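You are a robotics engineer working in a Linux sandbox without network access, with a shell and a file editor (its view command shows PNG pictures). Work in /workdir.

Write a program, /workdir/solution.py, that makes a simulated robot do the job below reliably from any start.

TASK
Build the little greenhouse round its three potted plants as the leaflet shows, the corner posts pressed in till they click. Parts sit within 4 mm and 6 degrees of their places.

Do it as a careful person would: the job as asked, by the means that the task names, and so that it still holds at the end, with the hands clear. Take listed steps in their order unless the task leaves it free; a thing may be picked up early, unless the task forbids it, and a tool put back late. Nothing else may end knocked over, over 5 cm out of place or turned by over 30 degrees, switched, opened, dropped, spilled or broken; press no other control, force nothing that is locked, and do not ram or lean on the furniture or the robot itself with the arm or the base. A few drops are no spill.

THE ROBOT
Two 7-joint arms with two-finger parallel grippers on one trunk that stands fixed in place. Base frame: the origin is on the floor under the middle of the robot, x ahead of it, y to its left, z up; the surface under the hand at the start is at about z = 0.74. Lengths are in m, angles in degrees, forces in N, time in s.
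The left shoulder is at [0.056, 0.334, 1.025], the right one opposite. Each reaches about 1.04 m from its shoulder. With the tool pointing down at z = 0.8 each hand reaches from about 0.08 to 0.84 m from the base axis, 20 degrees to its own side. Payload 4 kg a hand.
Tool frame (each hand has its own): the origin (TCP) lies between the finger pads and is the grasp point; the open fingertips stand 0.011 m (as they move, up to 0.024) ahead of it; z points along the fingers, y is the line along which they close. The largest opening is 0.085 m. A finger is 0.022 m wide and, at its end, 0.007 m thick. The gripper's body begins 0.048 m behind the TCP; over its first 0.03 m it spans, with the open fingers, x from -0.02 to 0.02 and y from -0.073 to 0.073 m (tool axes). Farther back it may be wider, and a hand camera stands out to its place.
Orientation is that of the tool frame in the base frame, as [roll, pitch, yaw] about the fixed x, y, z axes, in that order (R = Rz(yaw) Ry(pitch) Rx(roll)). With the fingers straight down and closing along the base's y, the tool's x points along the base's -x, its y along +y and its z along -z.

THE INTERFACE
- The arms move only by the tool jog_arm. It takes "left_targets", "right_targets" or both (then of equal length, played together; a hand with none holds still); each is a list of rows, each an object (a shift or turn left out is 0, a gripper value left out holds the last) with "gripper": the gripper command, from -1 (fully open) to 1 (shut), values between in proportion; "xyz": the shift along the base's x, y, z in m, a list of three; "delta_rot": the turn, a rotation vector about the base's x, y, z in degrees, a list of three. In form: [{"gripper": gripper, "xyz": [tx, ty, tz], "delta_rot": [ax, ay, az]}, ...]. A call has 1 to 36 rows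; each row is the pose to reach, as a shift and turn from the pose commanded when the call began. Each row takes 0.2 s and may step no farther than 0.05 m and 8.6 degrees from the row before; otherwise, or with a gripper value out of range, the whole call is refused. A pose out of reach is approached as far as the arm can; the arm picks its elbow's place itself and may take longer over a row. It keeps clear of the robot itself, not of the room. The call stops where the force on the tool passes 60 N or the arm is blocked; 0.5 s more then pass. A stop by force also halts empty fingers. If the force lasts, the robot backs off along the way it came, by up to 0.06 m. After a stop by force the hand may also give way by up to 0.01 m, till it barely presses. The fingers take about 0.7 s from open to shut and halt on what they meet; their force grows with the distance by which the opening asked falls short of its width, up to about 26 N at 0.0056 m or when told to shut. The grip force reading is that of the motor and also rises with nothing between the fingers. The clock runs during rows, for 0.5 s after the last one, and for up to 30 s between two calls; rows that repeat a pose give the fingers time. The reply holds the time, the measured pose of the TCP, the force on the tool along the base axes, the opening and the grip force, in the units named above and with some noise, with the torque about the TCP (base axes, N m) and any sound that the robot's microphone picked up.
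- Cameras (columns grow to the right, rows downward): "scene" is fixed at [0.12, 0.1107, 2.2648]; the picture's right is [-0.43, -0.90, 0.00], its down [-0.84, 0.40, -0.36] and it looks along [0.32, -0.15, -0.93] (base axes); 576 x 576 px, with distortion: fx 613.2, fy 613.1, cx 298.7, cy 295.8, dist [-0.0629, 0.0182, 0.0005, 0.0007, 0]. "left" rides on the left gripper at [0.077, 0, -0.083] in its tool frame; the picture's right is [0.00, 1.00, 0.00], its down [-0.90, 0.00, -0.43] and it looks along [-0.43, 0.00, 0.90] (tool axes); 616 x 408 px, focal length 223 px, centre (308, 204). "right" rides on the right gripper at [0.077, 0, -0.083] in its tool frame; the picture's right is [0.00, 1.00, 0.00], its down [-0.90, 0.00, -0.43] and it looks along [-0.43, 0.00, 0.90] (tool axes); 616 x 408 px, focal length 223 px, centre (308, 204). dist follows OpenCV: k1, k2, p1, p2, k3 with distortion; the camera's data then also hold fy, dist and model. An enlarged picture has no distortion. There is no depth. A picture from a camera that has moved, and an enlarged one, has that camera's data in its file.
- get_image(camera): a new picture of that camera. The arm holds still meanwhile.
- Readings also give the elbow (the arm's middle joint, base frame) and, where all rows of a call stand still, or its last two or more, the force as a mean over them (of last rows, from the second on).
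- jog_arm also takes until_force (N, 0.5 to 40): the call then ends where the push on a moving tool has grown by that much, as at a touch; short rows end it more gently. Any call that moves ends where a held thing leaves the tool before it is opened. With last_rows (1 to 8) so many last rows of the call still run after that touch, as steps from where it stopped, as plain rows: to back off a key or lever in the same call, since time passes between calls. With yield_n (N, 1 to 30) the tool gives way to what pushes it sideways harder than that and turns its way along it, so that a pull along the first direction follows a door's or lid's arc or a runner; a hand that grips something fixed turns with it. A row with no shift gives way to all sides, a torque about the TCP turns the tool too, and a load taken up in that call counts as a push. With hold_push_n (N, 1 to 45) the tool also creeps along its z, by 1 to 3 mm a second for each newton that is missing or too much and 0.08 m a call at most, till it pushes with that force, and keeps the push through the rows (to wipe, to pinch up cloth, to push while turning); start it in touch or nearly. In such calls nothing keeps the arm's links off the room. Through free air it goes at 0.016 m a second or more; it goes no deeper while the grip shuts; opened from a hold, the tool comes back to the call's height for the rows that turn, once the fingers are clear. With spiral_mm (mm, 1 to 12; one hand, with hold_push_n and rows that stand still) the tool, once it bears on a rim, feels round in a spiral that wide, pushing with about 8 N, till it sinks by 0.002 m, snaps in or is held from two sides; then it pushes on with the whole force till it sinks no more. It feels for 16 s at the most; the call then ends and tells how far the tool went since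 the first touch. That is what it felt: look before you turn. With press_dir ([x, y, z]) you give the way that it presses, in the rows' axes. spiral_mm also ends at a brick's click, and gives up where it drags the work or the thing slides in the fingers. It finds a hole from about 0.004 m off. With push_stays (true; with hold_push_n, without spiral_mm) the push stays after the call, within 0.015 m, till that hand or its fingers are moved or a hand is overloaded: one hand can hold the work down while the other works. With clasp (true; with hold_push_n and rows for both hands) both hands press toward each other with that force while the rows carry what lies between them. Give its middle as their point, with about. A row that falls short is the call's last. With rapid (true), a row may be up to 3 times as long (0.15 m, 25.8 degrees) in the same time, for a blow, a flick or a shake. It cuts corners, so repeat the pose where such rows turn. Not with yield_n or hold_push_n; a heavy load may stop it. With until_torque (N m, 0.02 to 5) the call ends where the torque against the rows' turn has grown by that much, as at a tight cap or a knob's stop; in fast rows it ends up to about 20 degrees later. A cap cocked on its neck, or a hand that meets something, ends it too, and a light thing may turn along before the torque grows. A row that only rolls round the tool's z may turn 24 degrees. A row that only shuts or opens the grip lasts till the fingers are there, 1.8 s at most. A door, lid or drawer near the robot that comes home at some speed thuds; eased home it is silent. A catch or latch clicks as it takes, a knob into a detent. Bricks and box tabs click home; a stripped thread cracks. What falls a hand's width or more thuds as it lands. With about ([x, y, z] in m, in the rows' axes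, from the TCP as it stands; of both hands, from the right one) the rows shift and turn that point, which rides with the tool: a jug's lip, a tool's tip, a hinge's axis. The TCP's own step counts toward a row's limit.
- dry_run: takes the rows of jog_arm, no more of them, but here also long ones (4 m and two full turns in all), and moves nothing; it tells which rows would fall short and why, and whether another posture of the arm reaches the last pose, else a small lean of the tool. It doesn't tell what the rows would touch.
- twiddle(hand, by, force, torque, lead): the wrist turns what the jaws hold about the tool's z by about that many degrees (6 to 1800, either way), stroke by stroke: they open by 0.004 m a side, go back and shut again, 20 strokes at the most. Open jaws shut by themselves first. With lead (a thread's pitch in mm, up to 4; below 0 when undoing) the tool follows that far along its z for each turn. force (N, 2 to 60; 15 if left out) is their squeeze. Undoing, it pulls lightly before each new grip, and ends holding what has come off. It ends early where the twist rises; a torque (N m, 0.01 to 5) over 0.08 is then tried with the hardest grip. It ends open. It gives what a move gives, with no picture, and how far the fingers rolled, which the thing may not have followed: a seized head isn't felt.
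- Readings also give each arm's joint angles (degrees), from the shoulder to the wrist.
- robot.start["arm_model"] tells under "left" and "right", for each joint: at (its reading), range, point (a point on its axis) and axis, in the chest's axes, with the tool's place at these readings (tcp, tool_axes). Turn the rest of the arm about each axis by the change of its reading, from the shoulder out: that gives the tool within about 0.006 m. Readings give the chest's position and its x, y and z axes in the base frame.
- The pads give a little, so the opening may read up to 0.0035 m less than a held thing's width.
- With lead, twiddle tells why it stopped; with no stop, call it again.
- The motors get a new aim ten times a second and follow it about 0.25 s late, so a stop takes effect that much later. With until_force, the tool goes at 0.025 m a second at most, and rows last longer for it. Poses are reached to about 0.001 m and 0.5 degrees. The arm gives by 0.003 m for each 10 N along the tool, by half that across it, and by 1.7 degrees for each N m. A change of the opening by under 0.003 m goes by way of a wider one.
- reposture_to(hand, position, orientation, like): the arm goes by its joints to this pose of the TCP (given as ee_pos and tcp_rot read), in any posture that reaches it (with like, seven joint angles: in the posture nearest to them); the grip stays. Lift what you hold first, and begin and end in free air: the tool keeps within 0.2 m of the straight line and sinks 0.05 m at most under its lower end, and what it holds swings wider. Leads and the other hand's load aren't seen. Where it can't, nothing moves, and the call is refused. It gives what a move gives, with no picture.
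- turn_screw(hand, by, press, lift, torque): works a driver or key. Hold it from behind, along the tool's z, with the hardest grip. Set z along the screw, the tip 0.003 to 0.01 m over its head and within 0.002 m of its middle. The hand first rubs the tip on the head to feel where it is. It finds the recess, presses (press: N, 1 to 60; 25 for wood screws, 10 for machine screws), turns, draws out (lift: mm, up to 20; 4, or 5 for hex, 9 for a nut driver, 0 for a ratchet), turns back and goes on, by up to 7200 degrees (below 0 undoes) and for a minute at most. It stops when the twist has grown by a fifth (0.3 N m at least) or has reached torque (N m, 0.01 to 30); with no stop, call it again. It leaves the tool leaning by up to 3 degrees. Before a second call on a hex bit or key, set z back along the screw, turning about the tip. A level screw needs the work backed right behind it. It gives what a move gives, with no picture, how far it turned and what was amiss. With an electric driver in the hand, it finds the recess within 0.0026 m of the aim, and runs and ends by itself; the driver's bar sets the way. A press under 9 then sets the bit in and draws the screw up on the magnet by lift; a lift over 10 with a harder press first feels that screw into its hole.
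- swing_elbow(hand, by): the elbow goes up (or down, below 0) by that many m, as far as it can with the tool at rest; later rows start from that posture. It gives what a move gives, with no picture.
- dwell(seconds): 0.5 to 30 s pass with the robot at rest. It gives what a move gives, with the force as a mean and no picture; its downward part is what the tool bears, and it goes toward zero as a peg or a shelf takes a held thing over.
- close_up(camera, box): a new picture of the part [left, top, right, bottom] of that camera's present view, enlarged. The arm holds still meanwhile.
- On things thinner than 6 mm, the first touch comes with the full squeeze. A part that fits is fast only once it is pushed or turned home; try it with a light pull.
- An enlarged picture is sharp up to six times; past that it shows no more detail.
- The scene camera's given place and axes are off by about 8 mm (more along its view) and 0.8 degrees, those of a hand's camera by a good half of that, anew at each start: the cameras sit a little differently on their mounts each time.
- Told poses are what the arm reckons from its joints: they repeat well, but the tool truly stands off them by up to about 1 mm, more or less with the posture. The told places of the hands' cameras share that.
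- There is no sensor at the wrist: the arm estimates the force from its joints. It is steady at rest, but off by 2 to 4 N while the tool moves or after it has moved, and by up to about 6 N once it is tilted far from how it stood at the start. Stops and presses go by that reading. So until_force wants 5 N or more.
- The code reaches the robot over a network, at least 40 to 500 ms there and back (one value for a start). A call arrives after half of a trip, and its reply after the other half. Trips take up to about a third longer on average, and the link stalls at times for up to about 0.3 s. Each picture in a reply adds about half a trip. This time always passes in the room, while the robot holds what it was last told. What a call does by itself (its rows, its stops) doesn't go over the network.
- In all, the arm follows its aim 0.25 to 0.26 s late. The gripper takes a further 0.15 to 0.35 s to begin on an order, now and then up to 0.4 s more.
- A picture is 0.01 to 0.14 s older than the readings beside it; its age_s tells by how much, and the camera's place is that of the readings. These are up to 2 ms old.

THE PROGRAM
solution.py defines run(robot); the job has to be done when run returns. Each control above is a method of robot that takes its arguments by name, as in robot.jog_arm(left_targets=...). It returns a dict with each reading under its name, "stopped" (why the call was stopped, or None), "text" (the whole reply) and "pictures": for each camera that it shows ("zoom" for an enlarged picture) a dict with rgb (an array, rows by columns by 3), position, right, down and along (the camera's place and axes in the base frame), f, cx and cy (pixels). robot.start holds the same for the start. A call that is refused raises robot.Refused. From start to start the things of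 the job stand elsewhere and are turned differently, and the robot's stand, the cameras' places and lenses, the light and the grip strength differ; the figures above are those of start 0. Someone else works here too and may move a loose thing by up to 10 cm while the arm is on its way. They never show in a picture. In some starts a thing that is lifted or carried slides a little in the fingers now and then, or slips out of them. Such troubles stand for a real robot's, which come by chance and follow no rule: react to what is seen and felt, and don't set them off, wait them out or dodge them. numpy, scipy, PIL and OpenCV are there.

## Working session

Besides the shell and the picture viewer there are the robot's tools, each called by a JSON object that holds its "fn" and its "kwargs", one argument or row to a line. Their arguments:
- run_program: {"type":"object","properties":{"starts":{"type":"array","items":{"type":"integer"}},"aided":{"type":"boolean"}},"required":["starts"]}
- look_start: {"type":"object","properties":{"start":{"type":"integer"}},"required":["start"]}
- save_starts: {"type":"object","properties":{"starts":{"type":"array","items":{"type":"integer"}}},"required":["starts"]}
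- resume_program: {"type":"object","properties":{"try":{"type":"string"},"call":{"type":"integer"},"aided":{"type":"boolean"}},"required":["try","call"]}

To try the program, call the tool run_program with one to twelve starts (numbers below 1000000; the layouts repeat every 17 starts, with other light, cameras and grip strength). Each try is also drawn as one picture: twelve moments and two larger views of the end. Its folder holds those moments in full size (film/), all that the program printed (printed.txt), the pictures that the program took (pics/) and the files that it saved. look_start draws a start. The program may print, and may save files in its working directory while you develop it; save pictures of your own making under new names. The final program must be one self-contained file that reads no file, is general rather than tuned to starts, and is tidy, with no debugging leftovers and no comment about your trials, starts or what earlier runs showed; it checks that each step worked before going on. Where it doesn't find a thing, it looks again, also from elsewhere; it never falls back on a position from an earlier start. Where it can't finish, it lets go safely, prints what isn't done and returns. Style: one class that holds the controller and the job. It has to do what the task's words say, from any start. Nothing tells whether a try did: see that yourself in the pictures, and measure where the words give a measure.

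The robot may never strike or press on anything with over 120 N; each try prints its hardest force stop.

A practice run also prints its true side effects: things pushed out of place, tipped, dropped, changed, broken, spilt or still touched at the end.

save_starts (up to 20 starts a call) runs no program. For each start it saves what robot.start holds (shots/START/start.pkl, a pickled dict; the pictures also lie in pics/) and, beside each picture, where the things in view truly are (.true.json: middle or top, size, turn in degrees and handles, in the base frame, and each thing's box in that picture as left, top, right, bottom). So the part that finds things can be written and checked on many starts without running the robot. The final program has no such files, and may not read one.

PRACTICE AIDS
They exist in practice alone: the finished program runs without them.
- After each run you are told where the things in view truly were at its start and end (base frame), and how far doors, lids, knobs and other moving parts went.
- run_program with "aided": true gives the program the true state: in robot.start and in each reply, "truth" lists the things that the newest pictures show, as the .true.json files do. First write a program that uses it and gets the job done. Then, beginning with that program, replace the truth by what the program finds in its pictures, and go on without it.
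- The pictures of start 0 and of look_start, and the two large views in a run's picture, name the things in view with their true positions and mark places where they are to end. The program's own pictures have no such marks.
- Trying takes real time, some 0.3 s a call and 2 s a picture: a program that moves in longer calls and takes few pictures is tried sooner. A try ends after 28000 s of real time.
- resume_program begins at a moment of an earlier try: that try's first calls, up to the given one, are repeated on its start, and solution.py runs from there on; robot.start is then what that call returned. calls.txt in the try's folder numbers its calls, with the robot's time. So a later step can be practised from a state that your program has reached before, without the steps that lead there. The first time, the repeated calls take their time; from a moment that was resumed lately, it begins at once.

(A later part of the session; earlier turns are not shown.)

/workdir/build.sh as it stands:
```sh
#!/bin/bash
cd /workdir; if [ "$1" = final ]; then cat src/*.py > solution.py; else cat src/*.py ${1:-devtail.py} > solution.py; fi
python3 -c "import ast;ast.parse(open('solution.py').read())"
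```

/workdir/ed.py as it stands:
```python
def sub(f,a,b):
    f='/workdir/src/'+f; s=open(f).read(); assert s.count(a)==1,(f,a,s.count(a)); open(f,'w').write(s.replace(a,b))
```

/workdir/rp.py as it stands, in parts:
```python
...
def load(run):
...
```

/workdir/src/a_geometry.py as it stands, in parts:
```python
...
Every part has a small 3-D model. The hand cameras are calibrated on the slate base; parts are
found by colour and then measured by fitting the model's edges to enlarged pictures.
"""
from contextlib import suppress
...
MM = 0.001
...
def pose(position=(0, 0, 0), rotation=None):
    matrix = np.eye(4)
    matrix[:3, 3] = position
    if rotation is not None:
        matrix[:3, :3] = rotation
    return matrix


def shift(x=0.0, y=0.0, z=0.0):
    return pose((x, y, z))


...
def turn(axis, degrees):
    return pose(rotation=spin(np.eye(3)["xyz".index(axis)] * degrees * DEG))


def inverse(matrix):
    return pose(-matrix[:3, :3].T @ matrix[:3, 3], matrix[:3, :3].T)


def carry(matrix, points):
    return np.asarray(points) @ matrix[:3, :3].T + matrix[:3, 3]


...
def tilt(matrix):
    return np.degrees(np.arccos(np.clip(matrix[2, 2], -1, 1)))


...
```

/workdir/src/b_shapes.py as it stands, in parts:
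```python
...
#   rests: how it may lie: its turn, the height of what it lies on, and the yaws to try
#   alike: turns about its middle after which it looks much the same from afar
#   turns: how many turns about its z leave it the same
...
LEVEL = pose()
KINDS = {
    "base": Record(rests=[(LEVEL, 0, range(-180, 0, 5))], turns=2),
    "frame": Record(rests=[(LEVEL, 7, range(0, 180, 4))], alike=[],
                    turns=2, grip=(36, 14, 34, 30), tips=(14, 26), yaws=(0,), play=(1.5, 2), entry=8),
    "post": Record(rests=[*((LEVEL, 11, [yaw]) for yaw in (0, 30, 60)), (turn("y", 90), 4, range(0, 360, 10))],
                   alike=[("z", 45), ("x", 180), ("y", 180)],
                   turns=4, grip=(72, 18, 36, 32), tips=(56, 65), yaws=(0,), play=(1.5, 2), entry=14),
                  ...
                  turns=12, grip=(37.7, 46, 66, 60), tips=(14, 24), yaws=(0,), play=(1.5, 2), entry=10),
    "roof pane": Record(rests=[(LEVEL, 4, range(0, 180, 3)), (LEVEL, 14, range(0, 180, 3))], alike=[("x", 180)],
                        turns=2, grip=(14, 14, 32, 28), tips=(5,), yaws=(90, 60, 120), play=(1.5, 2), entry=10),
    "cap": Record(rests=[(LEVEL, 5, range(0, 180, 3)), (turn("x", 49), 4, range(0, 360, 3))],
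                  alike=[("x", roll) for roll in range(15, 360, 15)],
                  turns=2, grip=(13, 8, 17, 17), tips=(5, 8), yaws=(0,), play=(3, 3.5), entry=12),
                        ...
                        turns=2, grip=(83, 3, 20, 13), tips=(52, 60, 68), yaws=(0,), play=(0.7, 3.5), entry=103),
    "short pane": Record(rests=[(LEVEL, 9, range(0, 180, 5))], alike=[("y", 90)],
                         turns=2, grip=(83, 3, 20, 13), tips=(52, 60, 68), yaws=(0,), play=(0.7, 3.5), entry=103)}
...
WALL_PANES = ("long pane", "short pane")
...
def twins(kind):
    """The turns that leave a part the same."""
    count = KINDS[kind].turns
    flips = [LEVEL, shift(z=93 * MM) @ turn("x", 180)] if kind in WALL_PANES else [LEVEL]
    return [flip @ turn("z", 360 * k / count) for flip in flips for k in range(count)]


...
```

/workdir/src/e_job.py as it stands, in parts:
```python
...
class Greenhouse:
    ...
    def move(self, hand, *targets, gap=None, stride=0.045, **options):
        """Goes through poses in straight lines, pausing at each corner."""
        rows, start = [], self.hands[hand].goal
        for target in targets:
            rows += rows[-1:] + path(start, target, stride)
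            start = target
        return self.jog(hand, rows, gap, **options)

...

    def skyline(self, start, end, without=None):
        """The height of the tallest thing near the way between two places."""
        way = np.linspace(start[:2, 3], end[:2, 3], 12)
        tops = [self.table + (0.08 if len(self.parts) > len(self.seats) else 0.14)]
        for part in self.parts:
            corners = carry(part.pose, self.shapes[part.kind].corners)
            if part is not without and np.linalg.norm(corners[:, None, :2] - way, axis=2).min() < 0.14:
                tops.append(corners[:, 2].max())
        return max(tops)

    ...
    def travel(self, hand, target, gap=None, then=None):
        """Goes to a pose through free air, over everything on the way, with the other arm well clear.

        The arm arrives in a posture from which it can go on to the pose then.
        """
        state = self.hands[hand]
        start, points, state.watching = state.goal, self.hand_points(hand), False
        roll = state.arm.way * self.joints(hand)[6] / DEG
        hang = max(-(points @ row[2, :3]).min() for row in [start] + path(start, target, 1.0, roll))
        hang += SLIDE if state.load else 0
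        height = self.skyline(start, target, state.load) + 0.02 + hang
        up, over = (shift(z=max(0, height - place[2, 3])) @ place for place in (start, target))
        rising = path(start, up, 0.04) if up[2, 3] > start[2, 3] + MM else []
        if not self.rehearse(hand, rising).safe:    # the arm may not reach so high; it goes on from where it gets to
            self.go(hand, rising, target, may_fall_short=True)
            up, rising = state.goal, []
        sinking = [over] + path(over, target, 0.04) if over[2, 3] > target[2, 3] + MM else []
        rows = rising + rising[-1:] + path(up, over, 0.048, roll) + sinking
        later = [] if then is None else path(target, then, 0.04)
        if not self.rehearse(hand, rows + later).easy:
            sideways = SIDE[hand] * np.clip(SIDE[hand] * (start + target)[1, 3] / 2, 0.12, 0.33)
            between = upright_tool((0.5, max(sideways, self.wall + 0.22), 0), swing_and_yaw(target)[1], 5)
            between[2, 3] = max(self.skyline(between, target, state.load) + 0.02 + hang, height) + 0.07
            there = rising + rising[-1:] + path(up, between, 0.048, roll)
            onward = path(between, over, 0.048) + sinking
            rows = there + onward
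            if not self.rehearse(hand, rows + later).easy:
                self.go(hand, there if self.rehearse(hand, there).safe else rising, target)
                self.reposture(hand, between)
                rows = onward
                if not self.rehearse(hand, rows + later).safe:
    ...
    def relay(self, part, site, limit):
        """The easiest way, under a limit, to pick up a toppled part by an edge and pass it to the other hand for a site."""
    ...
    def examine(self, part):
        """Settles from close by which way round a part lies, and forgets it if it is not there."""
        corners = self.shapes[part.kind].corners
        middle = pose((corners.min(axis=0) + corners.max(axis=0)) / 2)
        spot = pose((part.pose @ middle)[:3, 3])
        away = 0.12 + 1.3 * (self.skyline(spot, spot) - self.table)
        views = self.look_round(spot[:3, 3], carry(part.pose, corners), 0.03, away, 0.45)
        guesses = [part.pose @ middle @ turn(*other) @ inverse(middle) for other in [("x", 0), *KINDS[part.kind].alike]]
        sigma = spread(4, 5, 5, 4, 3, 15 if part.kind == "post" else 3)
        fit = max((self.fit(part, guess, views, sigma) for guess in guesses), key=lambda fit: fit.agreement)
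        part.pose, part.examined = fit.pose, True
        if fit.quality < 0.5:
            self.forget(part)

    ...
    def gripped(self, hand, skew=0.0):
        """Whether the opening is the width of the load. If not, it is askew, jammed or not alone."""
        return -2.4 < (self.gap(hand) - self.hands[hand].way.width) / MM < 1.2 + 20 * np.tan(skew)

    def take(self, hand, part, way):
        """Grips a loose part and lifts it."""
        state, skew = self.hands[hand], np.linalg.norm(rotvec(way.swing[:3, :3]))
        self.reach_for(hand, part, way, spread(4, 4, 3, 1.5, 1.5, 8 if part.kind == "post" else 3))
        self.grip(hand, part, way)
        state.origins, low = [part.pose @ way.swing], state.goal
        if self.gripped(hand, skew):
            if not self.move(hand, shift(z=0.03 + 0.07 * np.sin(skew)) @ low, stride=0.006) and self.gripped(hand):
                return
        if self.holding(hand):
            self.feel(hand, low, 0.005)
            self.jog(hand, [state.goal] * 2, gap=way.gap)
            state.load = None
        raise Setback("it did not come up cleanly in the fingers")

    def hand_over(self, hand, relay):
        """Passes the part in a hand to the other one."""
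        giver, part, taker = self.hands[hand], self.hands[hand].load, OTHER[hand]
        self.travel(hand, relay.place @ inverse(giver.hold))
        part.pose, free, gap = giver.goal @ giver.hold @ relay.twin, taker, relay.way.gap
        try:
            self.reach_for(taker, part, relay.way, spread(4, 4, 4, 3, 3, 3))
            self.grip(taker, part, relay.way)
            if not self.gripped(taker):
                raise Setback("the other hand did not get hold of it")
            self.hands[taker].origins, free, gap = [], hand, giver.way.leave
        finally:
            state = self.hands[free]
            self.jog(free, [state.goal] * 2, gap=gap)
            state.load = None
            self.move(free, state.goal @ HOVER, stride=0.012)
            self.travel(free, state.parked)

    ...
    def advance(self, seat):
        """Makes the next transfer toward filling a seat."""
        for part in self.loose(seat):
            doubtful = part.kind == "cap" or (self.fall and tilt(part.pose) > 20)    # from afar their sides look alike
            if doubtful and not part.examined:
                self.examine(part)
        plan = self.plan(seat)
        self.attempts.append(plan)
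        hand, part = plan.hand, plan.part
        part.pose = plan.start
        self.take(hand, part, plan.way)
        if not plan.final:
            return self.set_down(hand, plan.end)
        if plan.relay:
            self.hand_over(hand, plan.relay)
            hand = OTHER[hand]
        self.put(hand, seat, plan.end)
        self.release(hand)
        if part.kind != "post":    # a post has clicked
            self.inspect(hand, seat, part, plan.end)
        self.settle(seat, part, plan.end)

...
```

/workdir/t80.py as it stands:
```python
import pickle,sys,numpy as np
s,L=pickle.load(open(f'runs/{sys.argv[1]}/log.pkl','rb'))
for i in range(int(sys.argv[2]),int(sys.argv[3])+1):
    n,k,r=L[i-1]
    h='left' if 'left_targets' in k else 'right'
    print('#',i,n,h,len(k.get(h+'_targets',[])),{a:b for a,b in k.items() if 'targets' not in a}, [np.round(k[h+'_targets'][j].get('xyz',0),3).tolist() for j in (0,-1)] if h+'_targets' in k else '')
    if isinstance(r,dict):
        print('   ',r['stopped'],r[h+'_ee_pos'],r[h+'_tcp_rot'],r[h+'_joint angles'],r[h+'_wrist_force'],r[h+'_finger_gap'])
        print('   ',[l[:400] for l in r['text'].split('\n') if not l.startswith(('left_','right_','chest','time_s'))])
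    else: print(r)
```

```bash
cd /workdir; for r in 416 421; do grep -A8 "RELAY at \[88" runs/038_start$r/dev.txt | grep "RELAY\|SCOOP\|stopped\|SETBACK" | cut -c1-420; done; echo; grep -h "RELAY at" runs/03[5-8]_*/dev.txt | cut -c1-150
```

```text
#456 t=802 near wall pane: left cost 19.7 lean 90 yaw -8>90 from [662.5 233.8 784.7]  RELAY at [88.   0.  46.5] tool 47
#468 t=840 SETBACK it did not come up cleanly in the fingers
#517 t=923 near wall pane: left cost 19.7 lean 90 yaw -8>90 from [663.3 229.1 785. ]  RELAY at [88.   0.  26.2] tool 47
  #528 t=959.7 jog_arm ["stopped in row 16 (left hand): the force on the tool changed by as much as was asked; the commanded pose now lies on the row's line, as far along as the tool got"]
#530 t=963 SETBACK it did not come up cleanly in the fingers
#582 t=1045 near wall pane: left cost 19.7 lean 90 yaw -8>90 from [661.9 226.1 784.2]  RELAY at [88.  0.  6.] tool 47
#594 t=1080 SETBACK it did not come up cleanly in the fingers
#645 t=1158 near wall pane: left cost 20.0 lean 105 yaw -14>90 from [661.9 221.9 783.9]  RELAY at [88.   0.  46.5] tool 43
  #650 t=1181.3 jog_arm ["stopped in row 13 (left hand): the force on the tool changed by as much as was asked; the commanded pose now lies on the row's line, as far along as the tool got"]
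  #657 t=1193.2 jog_arm ["stopped in row 16 (left hand): the force on the tool changed by as much as was asked; the commanded pose now lies on the row's line, as far along as the tool got"]
  #658 t=1194.5 jog_arm ["stopped in row 2 (left hand): the force on the tool changed by as much as was asked; the commanded pose now lies on the row's line, as far along as the tool got"]
#659 t=1196 SETBACK it did not come up cleanly in the fingers
#427 t=776 near wall pane: left cost 21.4 lean 105 yaw 2>90 from [497.4  39.6 763.1]  RELAY at [88.  0.  6.] tool 46
  #438 t=821.4 jog_arm ["stopped in row 16 (left hand): the force on the tool changed by as much as was asked; the commanded pose now lies on the row's line, as far along as the tool got"]
  #439 t=823.0 jog_arm ["stopped in row 2 (left hand): the force on the tool changed by as much as was asked; the commanded pose now lies on the row's line, as far along as the tool got"]
#440 t=825 SETBACK it did not come up cleanly in the fingers
#490 t=916 near wall pane: left cost 22.8 lean 75 yaw -178>90 from [410.8  17.6 745.1]  RELAY at [88.  0. 87.] tool 47
  #504 t=980.0 jog_arm ["stopped in row 16 (left hand): the force on the tool changed by as much as was asked; the commanded pose now lies on the row's line, as far along as the tool got"]
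  #505 t=981.6 jog_arm ["stopped in row 3 (left hand): the force on the tool changed by as much as was asked; the commanded pose now lies on the row's line, as far along as the tool got"]
  #506 t=982.9 jog_arm ["stopped in row 2 (left hand): the force on the tool changed by as much as was asked; the commanded pose now lies on the row's line, as far along as the tool got"]
#558 t=1077 near wall pane: right cost 24.1 lean 90 yaw -164>-90 from [411.9  17.9 745.1]  RELAY at [88.   0.  46.5] tool 32
  #571 t=1126.4 jog_arm ["stopped in row 18 (right hand): the force on the tool changed by as much as was asked; the commanded pose now lies on the row's line, as far along as the tool got"]
#573 t=1130 SETBACK it did not come up cleanly in the fingers

#50 t=601 left wall pane: right cost 21.5 lean 120 yaw 41>0 from [682.7 309.1 843.7]  RELAY at [43.   0.  26.2] tool 47
#404 t=698 right wall pane: left cost 16.1 lean 90 yaw -90>0 from [537.7 211.4 797.9]  RELAY at [43.   0.  26.2] tool 12
#790 t=1360 near wall pane: left cost 19.1 lean 0 yaw 2>90 from [584.4 215.7 738.7]  RELAY at [88.5  0.  86.5] tool 10
#846 t=1458 near wall pane: left cost 19.3 lean 15 yaw 0>90 from [584.5 217.8 739. ]  RELAY at [88.5  0.  86.5] tool 19
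#379 t=688 left wall pane: right cost 20.3 lean 90 yaw 69>0 from [553.7 259.2 762.1]  RELAY at [43.   0.  26.2] tool 43
#436 t=805 left wall pane: right cost 22.7 lean 75 yaw 74>0 from [553.8 259.3 762.3]  RELAY at [43.   0.  26.2] tool 39
#496 t=936 left wall pane: right cost 25.1 lean 105 yaw -107>0 from [528.2 173.5 740. ]  RELAY at [43.   0.  66.8] tool 45
#259 t=509 near left post: left cost 16.3 lean 90 yaw 84>0 from [539.7 102.2 771.4]  RELAY at [ 2.  0. 14.] tool 0
#222 t=424 far left post: left cost 17.2 lean 90 yaw -92>0 from [691.4 223.8 771. ]  RELAY at [-2.  0. 14.] tool 0
#420 t=788 far wall pane: right cost 16.5 lean 90 yaw 89>-90 from [643.5 288.1 817.5]  RELAY at [88.   0.  66.8] tool 32
#245 t=455 near right post: right cost 15.0 lean 90 yaw -90>0 from [588.2   0.9 781.3]  RELAY at [-2.  0. 14.] tool 15
#208 t=367 far right post: right cost 17.5 lean 90 yaw 51>0 from [ 699.1 -141.9  768.6]  RELAY at [ 2.  0. 30.] tool 6
#456 t=802 near wall pane: left cost 19.7 lean 90 yaw -8>90 from [662.5 233.8 784.7]  RELAY at [88.   0.  46.5] tool 47
#517 t=923 near wall pane: left cost 19.7 lean 90 yaw -8>90 from [663.3 229.1 785. ]  RELAY at [88.   0.  26.2] tool 47
#582 t=1045 near wall pane: left cost 19.7 lean 90 yaw -8>90 from [661.9 226.1 784.2]  RELAY at [88.  0.  6.] tool 47
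#645 t=1158 near wall pane: left cost 20.0 lean 105 yaw -14>90 from [661.9 221.9 783.9]  RELAY at [88.   0.  46.5] tool 43
#226 t=446 far left post: left cost 15.6 lean 90 yaw -88>0 from [660.  103.3 771.3]  RELAY at [-2.  0. 14.] tool 0
#429 t=823 far wall pane: right cost 18.3 lean 15 yaw -1>-90 from [682.8 140.1 739.4]  RELAY at [44.2  0.  86.5] tool 32
#505 t=979 far wall pane: left cost 18.5 lean 15 yaw 1>90 SKEW 20 from [682.9 139.5 739.5]  RELAY at [44.2  0.  86.5] tool 17
#427 t=776 near wall pane: left cost 21.4 lean 105 yaw 2>90 from [497.4  39.6 763.1]  RELAY at [88.  0.  6.] tool 46
#490 t=916 near wall pane: left cost 22.8 lean 75 yaw -178>90 from [410.8  17.6 745.1]  RELAY at [88.  0. 87.] tool 47
#558 t=1077 near wall pane: right cost 24.1 lean 90 yaw -164>-90 from [411.9  17.9 745.1]  RELAY at [88.   0.  46.5] tool 32
```

```bash
cd /workdir; sed -i "s/    if isinstance(r,dict):/    if isinstance(r,dict) and h+'_ee_pos' in r:/; s/    else: print(r)//" t80.py; python3 t80.py 038_start416 459 470 | cut -c1-260; awk '/#652 t=1280/{f=1} f{print} /#759 t=1467/{exit}' runs/038_start421/dev.txt | cut -c1-260
```

```text
# 459 close_up right 0 {'camera': 'left', 'box': [200, 102, 425, 251]} 
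# 460 jog_arm left 3 {} [[0.005, 0.02, -0.022], [0.011, -0.004, -0.046]]
    None [0.6046, 0.3781, 0.8261] [134.9, -17.0, -1.6] [-30.8, 55.0, -3.2, 82.6, -48.2, 66.6, 67.2] [1.4, 1.5, 3.6] 0.026
    ["left joints allow a turn about the tool's z of: [180.0, -250.0]"]
# 461 jog_arm left 14 {'until_force': 8} [[0.001, -0.003, -0.003], [0.012, -0.046, -0.044]]
    None [0.6165, 0.3333, 0.7847] [135.2, -17.1, -1.5] [-27.3, 58.5, -5.3, 85.0, -51.3, 58.9, 69.2] [-1.1, 4.2, 6.1] 0.0257
    ["left joints allow a turn about the tool's z of: [190.0, -250.0]"]
# 462 jog_arm left 1 {} [[0.0, 0.0, 0.0], [0.0, 0.0, 0.0]]
    None [0.6166, 0.333, 0.7847] [135.3, -17.1, -1.5] [-27.3, 58.4, -5.3, 85.1, -51.3, 58.8, 69.2] [-0.7, 3.7, 5.3] 0.0257
    ["left joints allow a turn about the tool's z of: [190.0, -250.0]"]
# 463 close_up right 0 {'camera': 'left', 'box': [187, 115, 519, 334]} 
# 464 jog_arm left 1 {} [[-0.0, -0.001, -0.001], [-0.0, -0.001, -0.001]]
    None [0.6163, 0.3314, 0.7844] [135.6, -16.7, -1.9] [-26.7, 58.4, -5.1, 84.8, -50.9, 59.0, 68.4] [-0.6, 4.3, 6.5] 0.0257
    ["left joints allow a turn about the tool's z of: [190.0, -250.0]"]
# 465 jog_arm left 1 {} [[0.0, 0.0, 0.0], [0.0, 0.0, 0.0]]
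    None [0.617, 0.3336, 0.7838] [134.5, -16.7, -1.5] [-27.4, 59.1, -5.3, 84.2, -51.1, 59.9, 68.7] [1.3, 7.4, 4.9] 0.0143
    ["left joints allow a turn about the tool's z of: [190.0, -250.0]"]
# 466 jog_arm left 14 {} [[0.0, 0.0, 0.006], [0.0, 0.0, 0.079]]
    None [0.6159, 0.3299, 0.8615] [134.7, -16.5, -1.8] [-26.0, 50.7, -3.5, 84.2, -49.6, 65.8, 62.1] [1.2, -0.3, 2.7] 0.0065
    ["left joints allow a turn about the tool's z of: [190.0, -250.0]"]
# 467 jog_arm left 16 {'until_force': 8} [[0.0, 0.0, -0.005], [0.0, 0.0, -0.079]]
    None [0.6169, 0.3318, 0.7851] [134.2, -16.7, -1.3] [-27.2, 59.0, -5.1, 84.3, -51.6, 60.1, 68.8] [4.0, 3.7, 9.0] 0.0109
    ["left joints allow a turn about the tool's z of: [190.0, -250.0]"]
# 468 jog_arm left 2 {} [[0.0, 0.0, 0.0], [0.0, 0.0, 0.0]]
    None [0.6162, 0.3317, 0.7858] [133.7, -16.5, -1.3] [-27.4, 59.2, -5.2, 84.0, -51.4, 60.7, 68.7] [0.1, 0.8, 5.8] 0.0257
    ["left joints allow a turn about the tool's z of: [190.0, -250.0]"]
# 469 jog_arm left 6 {} [[-0.002, 0.008, 0.008], [-0.013, 0.05, 0.048]]
    None [0.6033, 0.3804, 0.8302] [135.4, -16.7, -1.6] [-30.9, 54.3, -3.2, 82.7, -47.6, 66.6, 66.4] [3.3, 0.1, 2.1] 0.026
    ["left joints allow a turn about the tool's z of: [180.0, -250.0]"]
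# 470 jog_arm left 23 {} [[0.0, 0.0, 0.02], [-0.188, -0.227, 0.22]]
    None [0.4157, 0.1522, 1.0503] [179.7, -27.7, 0.2] [23.6, -1.6, -15.4, 114.2, 22.7, 47.4, -51.8] [3.3, 0.8, 1.0] 0.0849
    ["left joints allow a turn about the tool's z of: [220.0, -120.0]"]
#652 t=1280 SETBACK it slipped out of the fingers
  #666 t=1303.2 reposture_to []
#695 t=1344 survey roof pane[ 440 -236  749] roof pane[380 157 755] long pane[408  26 744]
TILTED [('long wall ', [0.453, 0.036, 0.754], 101), ('roof pane', [0.381, 0.158, 0.749], 175), ('ridge cap', [0.444, 0.284, 0.011], 120)] FOUND [('long pane', [0.453, 0.035, 0.754], 79)]
#695 t=1344 far roof pane: right cost 0.8 lean 12 yaw -15>0 from [380.  156.7 754.9] 
  reach_for #699 n1 q 0.90 step [-1.5 -0.8  0.  -0.1  0.3 -0.1] err [-1.6 -0.4 15. ] yaw 0.2 tilt 5.3/175 track [0. 0. 0. 0. 0. 0.]
  reach_for #703 n1 q 0.80 step [ 0.   0.5  0.2  0.2 -0.2  0.1] err [-1.2 -0.6 15.2] yaw 0.3 tilt 5.1/175 track [0. 0. 0. 0. 0. 0.]
  reach_for #703 n2 q 0.85 step [ 0.1 -0.1 -0.  -0.   0.1 -0.1] err [-1.4 -0.6 15.1] yaw 0.2 tilt 5.2/175 track [0. 0. 0. 0. 0. 0.]
#705 t=1373 SETBACK it did not come up cleanly in the fingers
#749 t=1440 survey roof pane[ 440 -237  748] roof pane[380 157 755] long pane[409  26 746]
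TILTED [('long wall ', [0.453, 0.036, 0.754], 101), ('roof pane', [0.381, 0.158, 0.749], 175), ('ridge cap', [0.444, 0.284, 0.011], 120)] FOUND [('long pane', [0.453, 0.035, 0.755], 79)]
#749 t=1440 far roof pane: right cost 0.8 lean 12 yaw -15>0 from [380.4 157.3 754.8] 
  reach_for #753 n1 q 0.90 step [-0.6 -0.7  0.4 -0.1  0.3 -0. ] err [-1.2 -0.8 15.2] yaw 0.1 tilt 5.2/175 track [0. 0. 0. 0. 0. 0.]
  reach_for #757 n1 q 0.82 step [-0.3  0.2  0.1  0.1 -0.2  0. ] err [-0.9 -0.5 15.3] yaw 0.2 tilt 5.0/175 track [0. 0. 0. 0. 0. 0.]
  reach_for #757 n2 q 0.84 step [ 0.1 -0.1  0.   0.   0.   0. ] err [-1.  -0.6 15.3] yaw 0.2 tilt 5.0/175 track [0. 0. 0. 0. 0. 0.]
#759 t=1467 SETBACK it did not come up cleanly in the fingers
```

```bash
cd /workdir; awk '/#429 t=823/{f=1} f{print} /#625 t=1253/{exit}' runs/038_start417/dev.txt | grep -v "site q\|aim #" | cut -c1-250 | head -70; python3 - <<'E'
import pickle
s,L=pickle.load(open('runs/038_start417/log.pkl','rb'))
for i,(n,k,r) in enumerate(L):
    if n=='reposture_to' and 430<i<540: print(i+1,k,r if isinstance(r,str) else 'ok')
E
```

```text
#429 t=823 survey examine long pane [(28, 93, 42)] err [-0.2  0.  -0.7] yaw 0.4 tilt 28.4/29
#429 t=823 far wall pane: right cost 18.3 lean 15 yaw -1>-90 from [682.8 140.1 739.4]  RELAY at [44.2  0.  86.5] tool 32
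  reach_for #433 n1 q 0.84 step [-0.2  0.6 -0.4  0.2 -0.1 -0. ] err [-0.4  0.6 -0.8] yaw 0.4 tilt 28.7/29 track [0. 0. 0. 0. 0. 0.]
  reach_for #437 n1 q 0.95 step [-0.2 -0.3  0.   0.2 -0.1  0.2] err [-0.7  0.2 -1. ] yaw 0.5 tilt 28.8/29 track [0. 0. 0. 0. 0. 0.]
  reach_for #437 n2 q 0.92 step [ 0.2 -0.   0.3 -0.1 -0.1  0. ] err [-0.5  0.  -0.7] yaw 0.4 tilt 28.8/29 track [0. 0. 0. 0. 0. 0.]
  #442 t=864.1 jog_arm ['left hand out of reach, approached as far as the arm can: row 6 (row 6: joint 6 at its end (1 is at the shoulder); short by 0.006 m and 0.0 degrees)']
  REFUSED reposture_to it found no way there; nothing moved
  #445 t=867.7 jog_arm ['left hand out of reach, approached as far as the arm can: row 1 (row 1: joint 6 at its end (1 is at the shoulder); short by 0.01 m and 0.0 degrees)']
  HAND 441 jog_arm [('r', 24)] [(0.0848, [-1.6, 0.2, 1.3], [-18, 10, 33, 90, -6, 82, 52]), (0.0027, [0.4, 0.6, -0.5], [15, 34, 25, 97, -87, 87, -31])] None
  HAND 442 jog_arm [('l', 8)] [(0.0848, [-2.6, -0.8, -1.5], [-28, 14, 27, 50, -7, 118, 51]), (0.0027, [1.2, 0.5, 0.1], [15, 34, 25, 97, -87, 87, -31])] None
  HAND 444 jog_arm [('l', 2)] [(0.0195, [-2.8, -0.8, -1.7], [-28, 14, 27, 50, -7, 118, 51]), (0.0027, [1.7, 0.6, 0.8], [15, 34, 25, 97, -87, 87, -31])] None
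  HAND 445 jog_arm [('l', 9)] [(0.0195, [-2.3, -0.6, -1.4], [-32, 14, 21, 49, -5, 118, 50]), (0.0027, [0.9, 1.0, 0.7], [15, 34, 25, 97, -87, 87, -31])] None
  HAND 446 jog_arm [('l', 6)] [(0.0195, [-2.5, -0.6, -0.8], [-30, 10, 19, 90, -3, 81, 49]), (0.0027, [0.8, 0.4, 0.3], [15, 34, 25, 97, -87, 87, -31])] None
#446 t=870 SETBACK the left arm could not change its posture
  #448 t=879.7 jog_arm ["stopped in row 17 (right hand): the force on the tool changed by as much as was asked; the commanded pose now lies on the row's line, as far along as the tool got"]
  #449 t=882.0 jog_arm ["stopped in row 7 (right hand): the force on the tool changed by as much as was asked; the commanded pose now lies on the row's line, as far along as the tool got"]
  #450 t=883.9 jog_arm ["stopped in row 5 (right hand): the force on the tool changed by as much as was asked; the commanded pose now lies on the row's line, as far along as the tool got"]
#492 t=944 survey frame[ 704 -314  749] roof pane[ 560 -305  756] roof pane[461  44 739] cap[516 386 755] long pane[628 282 747] long pane[683 139 740]
TILTED [('long wall ', [0.684, 0.118, 0.781], 28)] FOUND [('long pane', [0.684, 0.117, 0.781], 28)]
  #494 t=959.6 reposture_to []
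  #499 t=970.7 reposture_to []
#505 t=979 survey examine long pane [(28, 94, 42)] err [-0.2 -0.4 -0.5] yaw 0.1 tilt 28.1/28
#505 t=979 far wall pane: left cost 18.5 lean 15 yaw 1>90 SKEW 20 from [682.9 139.5 739.5]  RELAY at [44.2  0.  86.5] tool 17
  reach_for #508 n1 q 0.82 step [-0.4 -0.3 -0.3 -0.1 -0.   0.2] err [-0.6 -0.5 -0.8] yaw 0.3 tilt 28.0/28 track [0. 0. 0. 0. 0. 0.]
  reach_for #512 n1 q 0.95 step [ 0.2 -0.3 -0.2 -0.   0.   0.1] err [-0.4 -0.6 -1.2] yaw 0.3 tilt 28.0/28 track [0. 0. 0. 0. 0. 0.]
  reach_for #512 n2 q 0.92 step [-0.  -0.2 -0.2 -0.1 -0.  -0. ] err [-0.4 -0.6 -1.4] yaw 0.3 tilt 27.9/28 track [0. 0. 0. 0. 0. 0.]
  SCOOP [(0.0173, [-1.1, 0.5, -0.2], None), (0.0173, [-1.5, 0.4, -0.5], None), (0.0045, [-0.4, 3.1, 7.3], None), (0.0027, [-2.5, -0.5, -1.9], None)]
  reach_for #519 n1 q 0.75 step [-2.9 -0.  -1.7  1.7 -0.7 -0.2] err [-2.6 -7.7  4. ] yaw -1.0 tilt 93.2/87 track [0. 0. 0. 0. 0. 0.]
  reach_for #523 n1 q 0.78 step [-0.7  0.6 -0.4  0.1 -0.2 -0. ] err [-2.4 -7.3  5. ] yaw -1.4 tilt 93.1/87 track [0. 0. 0. 0. 0. 0.]
  reach_for #523 n2 q 0.73 step [ 0.7 -0.  -0.1  0.   0.3 -0. ] err [-2.1 -7.2  4.1] yaw -0.5 tilt 93.4/87 track [0. 0. 0. 0. 0. 0.]
  REFUSED reposture_to it found no way there; nothing moved
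  HAND 516 jog_arm [('l', 27)] [(0.0027, [-1.6, 1.9, 0.0], [1, 34, 4, 95, -79, 78, -32]), (0.0853, [0.7, 0.8, -0.1], [79, -13, 56, 114, 22, 56, -31])] None
  HAND 517 jog_arm [('r', 36)] [(0.0027, [-1.7, 1.5, 0.8], [1, 34, 4, 95, -80, 78, -31]), (0.02, [1.0, -0.3, 1.7], [13, 28, 39, 102, -81, 102, -28])] None
  HAND 518 jog_arm [('r', 1)] [(0.0027, [-1.8, 1.4, 0.7], [1, 34, 4, 95, -80, 78, -31]), (0.02, [0.7, 0.1, 1.1], [13, 28, 39, 102, -81, 102, -28])] None
  HAND 520 jog_arm [('r', 4)] [(0.0027, [-1.6, 1.4, 0.6], [1, 34, 4, 95, -80, 78, -31]), (0.02, [0.7, -0.2, 0.9], [16, 29, 37, 99, -85, 97, -33])] None
  HAND 521 jog_arm [('r', 14)] [(0.0027, [-2.2, 1.5, 0.5], [1, 34, 4, 95, -80, 78, -31]), (0.02, [-0.6, 0.0, 1.7], [23, 31, 36, 100, -90, 90, -33])] None
  HAND 522 jog_arm [('r', 1)] [(0.0027, [-2.3, 1.5, 0.5], [1, 34, 4, 95, -80, 78, -31]), (0.02, [-1.0, 0.8, 1.6], [23, 31, 36, 100, -90, 90, -33])] None
  HAND 524 jog_arm [('r', 1)] [(0.0027, [-2.2, 1.4, 0.6], [1, 34, 4, 95, -80, 78, -31]), (0.02, [-0.3, -0.7, 1.2], [23, 31, 36, 100, -90, 90, -33])] None
  HAND 525 jog_arm [('r', 1)] [(0.0027, [-2.5, 1.6, 0.8], [1, 34, 4, 95, -80, 78, -31]), (0.0027, [-0.3, 0.3, 1.9], [23, 31, 36, 100, -90, 90, -33])] None
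  HAND 526 jog_arm [('l', 2)] [(0.0127, [-2.4, 1.6, 1.5], [1, 34, 4, 95, -80, 78, -31]), (0.0027, [-0.1, 0.5, 2.1], [23, 31, 36, 100, -90, 90, -33])] None
  HAND 527 jog_arm [('l', 9)] [(0.0127, [-2.8, 2.3, 1.1], [-8, 31, 8, 93, -74, 90, -33]), (0.0027, [-0.4, 0.7, 1.5], [23, 31, 36, 100, -90, 90, -33])] None
  HAND 528 jog_arm [('l', 5)] [(0.0127, [-3.0, 0.7, 0.7], [-9, 23, 7, 68, -75, 99, -65]), (0.0027, [0.5, 0.7, 1.6], [23, 31, 36, 100, -90, 90, -33])] None
#529 t=1038 SETBACK the left arm could not change its posture
  REFUSED reposture_to it found no way there; nothing moved
  #532 t=1061.9 reposture_to []
  #534 t=1072.0 jog_arm ["stopped in row 18 (right hand): the force on the tool changed by as much as was asked; the commanded pose now lies on the row's line, as far along as the tool got"]
  #535 t=1073.6 jog_arm ["stopped in row 4 (right hand): the force on the tool changed by as much as was asked; the commanded pose now lies on the row's line, as far along as the tool got"]
  #571 t=1128.9 reposture_to []
#580 t=1146 survey frame[ 704 -314  749] roof pane[ 560 -305  756] roof pane[461  44 739] cap[516 387 755] long pane[628 281 748] long pane[534 -89 828]
TILTED [('long wall ', [0.445, -0.094, 0.817], 90), ('long wall ', [0.43, -0.067, 0.743], 88)] FOUND [('long pane', [0.513, -0.048, 0.829], 88)]
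#590 t=1184 survey examine long pane [(87, 28, 7)] err [81.1 17.3 88.4] yaw 83.7 tilt 86.7/88
#590 t=1184 far wall pane: left cost 1.3 lean 22 yaw 89>-90 from [628.4 281.5 748. ] 
  #593 t=1195.8 reposture_to []
  reach_for #596 n1 q 0.92 step [ 0.2  1.1 -0.2  0.7  0.2  0.1] err [-0.2  0.  -0.7] yaw -0.1 tilt 0.7/1 track [0. 0. 0. 0. 0. 0.]
  reach_for #600 n1 q 0.70 step [-0.  -0.3 -0.1 -0.2  0.1 -0.2] err [-0.1  0.1 -0.8] yaw -0.3 tilt 1.0/1 track [0. 0. 0. 0. 0. 0.]
  reach_for #600 n2 q 0.84 step [ 0.   0.  -0.1  0.1  0.   0.2] err [-0.1  0.1 -0.9] yaw -0.1 tilt 0.9/1 track [0. 0. 0. 0. 0. 0.]
  #618 t=1246.4 jog_arm ["stopped in row 13 (left hand): the force on the tool changed by as much as was asked; the commanded pose now lies on the row's line, as far along as the tool got"]
    rest [ 0.3 -1.  -0.3] F [-2.7, 0.5, -0.4]  
  inspect #623 long pane n2 q [85, 86] a [40, 38] off [-0.2  0.7 -0.3  0.2  0.2  0. ] err [-0.2  0.   0.2] yaw 0.1 tilt 0.3/0
RESULT far wall pane True 3
#625 t=1253 SETBACK it was not found
443 {'hand': 'left', 'position': [0.5, 0.33, 1.3799067050221834], 'like': [4.084859247783577, 32.972511785067965, 0.0, 0.19100689557834466, 8.753464204542139, 145.6594689060481, -72.7795592753572], 'orientation': [180.0, -4.999999999999995, 75.97752031594126]} it found no way there; nothing moved
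494 {'hand': 'left', 'position': [0.5, 0.12, 0.9743605567382383], 'like': [27.612015541287477, 24.491865699788033, 0.0, 88.92183539261836, 2.6178976357651385, 62.17805484592069, -28.744904398929883], 'orientation': [180.0, -5.000000000000007, 0.0]} ok
499 {'hand': 'left', 'position': [0.5, 0.16549730049001254, 0.9694651388610591], 'like': [18.389078583374896, 23.5741058546536, 0.0, 91.36572271952355, -4.710882735732403, 62.38339850945388, 58.698086313785815], 'orientation': [180.0, -4.999999999999995, -75.00000000000001]} ok
529 {'hand': 'left', 'position': [0.5, 0.33, 1.3815020496525185], 'like': [0.6406451003797319, 31.586785715422817, 0.0, 0.19100689557834466, 0.09325854024764631, 143.22248196274924, -0.5635104775224732], 'orientation': [180.0, -5.000000000000007, 0.0]} it found no way there; nothing moved
530 {'hand': 'left', 'position': [0.5, 0.33, 1.3818414788078923], 'like': [0.6406451003797319, 31.57372548148297, 0.0, 0.19100689557834466, 0.09328699038946148, 143.23554217938354, -0.5634749607769147], 'orientation': [180.0, -5.000000000000007, 0.0]} it found no way there; nothing moved
532 {'hand': 'right', 'position': [0.5, -0.12, 1.0811434960363895], 'like': [25.295346814707614, 28.882498792499945, 0.0, 61.78475367871873, -1.0876729073464309, 94.21320005811666, 167.42114413215347], 'orientation': [-180.0, -5.000000000000007, -167.2498256690806]} ok
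```

```bash
cd /workdir; python3 - <<'E'
from ed import sub
f='e_job.py'
sub(f,'''        state.origins, low = [part.pose @ way.swing], state.goal
        if self.gripped(hand, skew):
            if not self.move(hand, shift(z=0.03 + 0.07 * np.sin(skew)) @ low, stride=0.006) and self.gripped(hand):
''','''        state.origins, low, corners = [part.pose @ way.swing], state.goal, self.shapes[part.kind].corners
        sweep = np.linalg.norm(carry(way.swing, corners) - corners, axis=1).max()    # room to swing into line
        if self.gripped(hand, skew):
            if not self.move(hand, shift(z=0.03 + sweep) @ low, stride=0.006) and self.gripped(hand):
''')
sub(f,'''    def skyline(self, start, end, without=None):
        """The height of the tallest thing near the way between two places."""''','''    def skyline(self, start, end):
        """The height of the tallest thing that stands near the way between two places."""''')
sub(f,'''            if part is not without and np.linalg.norm(corners[:, None, :2] - way, axis=2).min() < 0.14:
''','''            held = any(part is state.load for state in self.hands.values())
            if not held and np.linalg.norm(corners[:, None, :2] - way, axis=2).min() < 0.14:
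''')
sub(f,'self.skyline(start, target, state.load)','self.skyline(start, target)')
sub(f,'self.skyline(between, target, state.load)','self.skyline(between, target)')
sub(f,'''        self.travel(hand, relay.place @ inverse(giver.hold))
''','''        self.travel(taker, self.hands[taker].parked)    # so that it comes from its own side
        self.travel(hand, relay.place @ inverse(giver.hold))
''')
sub(f,'''        corners = self.shapes[part.kind].corners
        middle = pose((corners.min(axis=0) + corners.max(axis=0)) / 2)
        spot = pose((part.pose @ middle)[:3, 3])
''','''        corners = self.shapes[part.kind].corners
        spot = pose(carry(part.pose, (corners.min(axis=0) + corners.max(axis=0)) / 2))
''')
sub(f,'''        guesses = [part.pose @ middle @ turn(*other) @ inverse(middle) for other in [("x", 0), *KINDS[part.kind].alike]]
''','''        guesses = [part.pose @ other for other in [LEVEL, *KINDS[part.kind].alike]]
''')
sub(f,'''            doubtful = part.kind == "cap" or (self.fall and tilt(part.pose) > 20)    # from afar their sides look alike
''','''            # From afar it is easily mistaken which way round these lie.
            doubtful = part.kind == "cap" or (self.fall and tilt(part.pose) > 20) or len(self.attempts) > 1
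''')
g='b_shapes.py'
sub(g,'#   alike: turns about its middle after which','#   alike: turns after which')
sub(g,'alike=[("z", 45), ("x", 180), ("y", 180)]','alike=[turn("z", 45), flip("x", 180, 44), flip("y", 180, 44)]')
sub(g,'''(LEVEL, 14, range(0, 180, 3))], alike=[("x", 180)],
''','''(LEVEL, 14, range(0, 180, 3))],
                        alike=[flip("x", 180, 1.5)],
''')
sub(g,'alike=[("x", roll) for roll','alike=[flip("x", roll, 2.3) for roll')
sub(g,'alike=[("y", 90)]','alike=[flip("y", 90, 46.5)]')
sub(g,'''    flips = [LEVEL, shift(z=93 * MM) @ turn("x", 180)] if kind in WALL_PANES else [LEVEL]
    return [flip @ turn("z", 360 * k / count) for flip in flips for k in range(count)]''','''    sides = [LEVEL, flip("x", 180, 46.5)] if kind in WALL_PANES else [LEVEL]
    return [side @ turn("z", 360 * k / count) for side in sides for k in range(count)]''')
sub('a_geometry.py','''def inverse(matrix):''','''def flip(axis, degrees, height):
    """A turn about an axis that lies so many mm above the origin."""
    return shift(z=height * MM) @ turn(axis, degrees) @ shift(z=-height * MM)


def inverse(matrix):''')
sub('a_geometry.py','''found by colour and then measured by fitting the model's edges to enlarged pictures.
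''','''found by colour and then measured by fitting the model's edges to enlarged pictures. Each part is
measured again in the fingers over its seat, set in by feel and checked. After a setback the table
is looked over anew; a toppled part is picked up by an edge and, if need be, passed to the other hand.
''')
E
grep -n "flip" src/*.py | grep -v "flip(" ; grep -n "skyline(" src/e_job.py; ./build.sh final; awk 'length>124{print FILENAME": "FNR": "length}' solution.py
for r in 416 417 421; do grep -n "DROP" -A1 runs/038_start$r/dev.txt | grep SETBACK; done; ./mkres.sh 038_start417 9 "long pane"; tail -32 restail.py
```

```text
src/a_geometry.py:123:def mirrored(points, flips=((1, 1), (-1, 1), (1, -1), (-1, -1))):
src/a_geometry.py:124:    return [np.array(points, float) * (i, j, 1) for i, j in flips]
115:    def skyline(self, start, end):
162:        height = self.skyline(start, target) + 0.02 + hang
174:            between[2, 3] = max(self.skyline(between, target) + 0.02 + hang, height) + 0.07
604:        away = 0.12 + 1.3 * (self.skyline(spot, spot) - self.table)
56-#170 t=327 SETBACK it slipped out of the fingers
263-#890 t=1766 SETBACK it slipped out of the fingers
64-#190 t=351 SETBACK it slipped out of the fingers
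187-#652 t=1280 SETBACK it slipped out of the fingers
        finally:
            m=pose(s.shapes[part.kind].corners.mean(0)); V=s.seen[0]
            dprint(f'  inspect #{V[0].call} {part.kind} n{len(V)} q',[round(f.quality*100) for f in _fits[-2:]],'a',[round(f.agreement*100) for f in _fits[-2:]],'off',offset(s.seen[1]@place@m,part.pose@m)*_S,s.err(part,V[0]))
    def press(s,hand,home,kind):
        r=super().press(hand,home,kind); dprint(f'    rest {(s.tool(hand)-home)[:3,3]*1000} F {s.reading[hand+"_wrist_force"]} {s.sounds} {"" if r else "FAILED"}'); return r
    def survey(s):
        super().survey(); dprint(s.tag(),'survey',' '.join(f'{p.kind}{(p.pose[:3,3]*1000).round().astype(int)}' for p in s.parts if not p.placed))
    def recover(s,seat): dprint(s.tag(),"SETBACK",sys.exc_info()[1]); super().recover(seat)
import sys
def run(robot):
    robot=Rec(robot); robot.cases=[]
    start,_=pickle.load(open('/workdir/runs/038_start417/log.pkl','rb')); C=pickle.load(open('/workdir/runs/038_start417/cases.pkl','rb'))[-1]
    robot.start=start; g=Dev(robot); g.reading=robot.dwell(seconds=0.5)
    for h,x in g.hands.items(): x.mount,x.gain=C['mounts'][h]; x.goal=g.tool(h); x.gap=g.gap(h)
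    k,p,_=C['others'][0]; g.base=Record(kind=k,pose=p,placed=True,plant=None,examined=False); g.parts=[g.base]; g.table=p[2,3]-0.022; g.set_wall(p[1,3]-.625)
    for s in g.seats[:9]:
        q=Record(kind=s.kind,pose=None,plant=s.plant,examined=False); g.settle(s,q,g.seat_pose(s)); g.parts.append(q)
    low=min(g.hands,key=lambda h:(g.gap(h)>.08,g.tool(h)[2,3])); seat=g.seats[9]
    if 'long pane'!='None': g.fall=Record(kind='long pane',spot=np.r_[g.tool(low)[:2,3],g.table],site=g.seat_pose(seat))
    for s in g.seats[9+1:]: s.part=True
    seek=g.seek
    global PATIENCE; PATIENCE=3
    g.recover(seat)
    done=g.seats[9+1:]
    class L(list):
        def __iter__(s):
            if sys._getframe(1).f_code.co_name=='build': return iter([x for x in list.__iter__(s) if not any(x is d for d in done)])
            return list.__iter__(s)
    for s in done: s.part=None
    g.seats=L(g.seats)
    try: g.build()
    finally: robot.save(); pickle.dump(robot.cases,open('cases.pkl','wb'))
```

{"fn": "resume_program", "kwargs": {
  "try": "038_start417",
  "call": 373,
  "aided": true
}}

```text
start 417: the program ran to its end; ended at 939 s after 104 calls; force stops 0; side effects: none; picture: runs/039_start417/film.png
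truly, at the start (base frame, m): potted ruby houseleek middle [0.478, -0.119, 0.773], turned -173.0 degrees; potted white ghost plant middle [0.471, -0.391, 0.783], turned 117.0 degrees; potted golden sedum middle [0.436, -0.301, 0.783], turned -2.0 degrees; long wall pane middle [0.627, 0.282, 0.795], turned -91.0 degrees; long wall pane middle [0.677, 0.281, 0.795], turned -91.0 degrees; short wall pane middle [0.579, 0.353, 0.795], turned -91.0 degrees; short wall pane middle [0.576, 0.213, 0.795], turned -91.0 degrees; roof frame middle [0.704, -0.314, 0.771], turned 94.0 degrees; roof pane middle [0.461, 0.044, 0.749], turned -72.0 degrees; roof pane middle [0.56, -0.305, 0.766], turned -90.0 degrees; ridge cap middle [0.516, 0.387, 0.759], turned 93.0 degrees; corner post middle [0.733, 0.37, 0.809], turned -91.0 degrees; corner post middle [0.732, 0.31, 0.809], turned -91.0 degrees; corner post middle [0.731, 0.25, 0.809], turned -91.0 degrees; corner post middle [0.729, 0.19, 0.809], turned -91.0 degrees; greenhouse pane board middle [0.593, 0.282, 0.755], turned -91.0 degrees
truly, at the end (base frame, m): potted ruby houseleek middle [0.625, 0.044, 0.795], turned -173.0 degrees; potted white ghost plant middle [0.626, -0.014, 0.796], turned -4.0 degrees; potted golden sedum middle [0.625, -0.075, 0.796], turned -2.0 degrees; long wall pane middle [0.627, 0.282, 0.795], turned -91.0 degrees; long wall pane middle [0.68, -0.016, 0.809], turned 90.0 degrees; short wall pane middle [0.626, -0.115, 0.808], turned 180.0 degrees; short wall pane middle [0.626, 0.085, 0.808], turned 180.0 degrees; roof frame middle [0.704, -0.314, 0.771], turned 94.0 degrees; roof pane middle [0.461, 0.044, 0.749], turned -72.0 degrees; roof pane middle [0.56, -0.305, 0.766], turned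 -90.0 degrees; ridge cap middle [0.516, 0.387, 0.759], turned 93.0 degrees; corner post middle [0.68, 0.085, 0.806], turned 90.0 degrees; corner post middle [0.57, -0.115, 0.806], turned -90.0 degrees; corner post middle [0.57, 0.085, 0.806], turned -90.0 degrees; corner post middle [0.68, -0.115, 0.806], turned -90.0 degrees; greenhouse roof board middle [0.595, -0.305, 0.748], turned -90.0 degrees
The greenhouse is built.
```

```bash
cd /workdir; grep "RELAY\|SETBACK\|HAND\|REFUSED" runs/039_start417/dev.txt | cut -c1-200 | head -20; ./mkres.sh 038_start416 9 "long pane" 2
```

```text
#1 t=720 SETBACK None
#55 t=819 far wall pane: right cost 18.3 lean 15 yaw -2>-90 from [682.9 139.8 739.6]  RELAY at [44.2  0.  86.5] tool 32
  HAND 67 jog_arm [('l', 1)] [(0.0848, [-1.9, -0.3, -0.4], [-19, 10, 33, 90, -6, 82, 52]), (0.0027, [0.4, -0.2, 0.3], [38, 61, 33, 54, -61, 55, 3])] None
  HAND 68 jog_arm [('r', 24)] [(0.0848, [-1.7, 0.9, -0.2], [-19, 10, 33, 90, -6, 82, 52]), (0.0027, [1.3, 0.9, 2.1], [15, 35, 25, 97, -88, 88, -30])] None
  HAND 69 jog_arm [('l', 29)] [(0.0195, [-3.0, 0.7, 1.6], [3, 31, 24, 88, -80, 98, -40]), (0.0027, [0.7, -0.1, 0.7], [15, 35, 25, 97, -87, 88, -30])] None
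  HAND 70 jog_arm [('l', 1)] [(0.0195, [-2.8, 0.7, 1.5], [3, 31, 24, 88, -80, 97, -40]), (0.0027, [1.1, 0.0, 0.5], [15, 35, 25, 97, -87, 88, -30])] None
  HAND 72 jog_arm [('l', 3)] [(0.0195, [-1.8, 0.5, 3.4], [6, 28, 22, 96, -80, 92, -35]), (0.0027, [0.8, -0.1, 0.4], [15, 35, 25, 97, -87, 88, -30])] None
  HAND 73 jog_arm [('l', 14)] [(0.0195, [-0.9, 1.6, 2.0], [12, 30, 20, 97, -84, 84, -35]), (0.0027, [0.6, 1.3, 1.8], [15, 35, 25, 97, -88, 88, -30])] None
  HAND 74 jog_arm [('l', 1)] [(0.0195, [-1.0, 1.6, 1.8], [12, 30, 20, 97, -84, 84, -35]), (0.0027, [0.8, 1.4, 1.6], [15, 35, 25, 97, -88, 88, -30])] None
  HAND 76 jog_arm [('l', 1)] [(0.0195, [-1.2, 1.6, 1.8], [12, 29, 20, 98, -85, 84, -34]), (0.0027, [0.9, 1.0, 0.5], [15, 35, 25, 97, -88, 88, -30])] None
  HAND 77 jog_arm [('l', 1)] [(0.0027, [-0.7, 2.0, 1.9], [12, 30, 20, 98, -85, 84, -34]), (0.0032, [-0.2, 0.5, 0.1], [15, 35, 25, 97, -88, 88, -30])] None
  HAND 78 jog_arm [('r', 2)] [(0.0027, [-1.1, 1.4, 1.9], [12, 30, 20, 98, -85, 84, -34]), (0.0127, [-0.1, -0.1, 1.5], [15, 35, 25, 97, -88, 88, -30])] None
  HAND 79 jog_arm [('r', 9)] [(0.0027, [-1.2, 1.5, 1.7], [12, 30, 20, 98, -85, 84, -34]), (0.0127, [0.0, 0.0, 0.7], [6, 32, 28, 95, -81, 98, -31])] None
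  HAND 80 jog_arm [('r', 25)] [(0.0027, [-2.0, 2.1, 2.6], [12, 30, 20, 98, -85, 84, -34]), (0.0127, [-1.3, 0.6, -0.1], [11, 10, 34, 91, -6, 81, 24])] None
```

{"fn": "resume_program", "kwargs": {
  "try": "038_start416",
  "call": 375,
  "aided": true
}}

```text
start 416: the program ran to its end; ended at 914 s after 128 calls; force stops 0; side effects: none; picture: runs/040_start416/film.png
truly, at the start (base frame, m): potted ruby houseleek middle [0.502, -0.345, 0.782], turned -66.0 degrees; potted white ghost plant middle [0.506, -0.027, 0.774], turned 95.0 degrees; potted golden sedum middle [0.526, -0.233, 0.783], turned -5.0 degrees; long wall pane middle [0.679, 0.28, 0.795], turned -90.0 degrees; long wall pane middle [0.729, 0.28, 0.795], turned -90.0 degrees; short wall pane middle [0.629, 0.35, 0.795], turned -90.0 degrees; short wall pane middle [0.629, 0.21, 0.795], turned -90.0 degrees; roof frame middle [0.735, -0.305, 0.771], turned -90.0 degrees; roof pane middle [0.545, 0.23, 0.765], turned 88.0 degrees; roof pane middle [0.61, -0.305, 0.766], turned -90.0 degrees; ridge cap middle [0.468, 0.259, 0.754], turned -95.0 degrees; corner post middle [0.783, 0.37, 0.809], turned -90.0 degrees; corner post middle [0.783, 0.31, 0.809], turned -90.0 degrees; corner post middle [0.783, 0.25, 0.809], turned -90.0 degrees; corner post middle [0.783, 0.19, 0.809], turned -90.0 degrees; slate base middle [0.675, -0.015, 0.756], turned -90.0 degrees
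truly, at the end (base frame, m): potted ruby houseleek middle [0.675, 0.044, 0.795], turned -6.0 degrees; potted white ghost plant middle [0.675, -0.015, 0.796], turned 35.0 degrees; potted golden sedum middle [0.675, -0.076, 0.796], turned -35.0 degrees; long wall pane middle [0.62, -0.015, 0.808], turned 90.0 degrees; long wall pane middle [0.729, -0.016, 0.808], turned -90.0 degrees; short wall pane middle [0.675, 0.084, 0.808], turned 0.0 degrees; short wall pane middle [0.675, -0.115, 0.808], turned 180.0 degrees; roof frame middle [0.735, -0.306, 0.771], turned -90.0 degrees; roof pane middle [0.545, 0.224, 0.765], turned 89.0 degrees; roof pane middle [0.609, -0.306, 0.766], turned -88.0 degrees; ridge cap middle [0.468, 0.256, 0.754], turned -95.0 degrees; corner post middle [0.62, -0.115, 0.806], turned -90.0 degrees; corner post middle [0.62, 0.085, 0.806], turned -90.0 degrees; corner post middle [0.73, 0.085, 0.806], turned -90.0 degrees; corner post middle [0.73, -0.115, 0.806], turned -90.0 degrees; greenhouse roof board middle [0.645, -0.305, 0.748], turned -90.0 degrees
The greenhouse is built.
```

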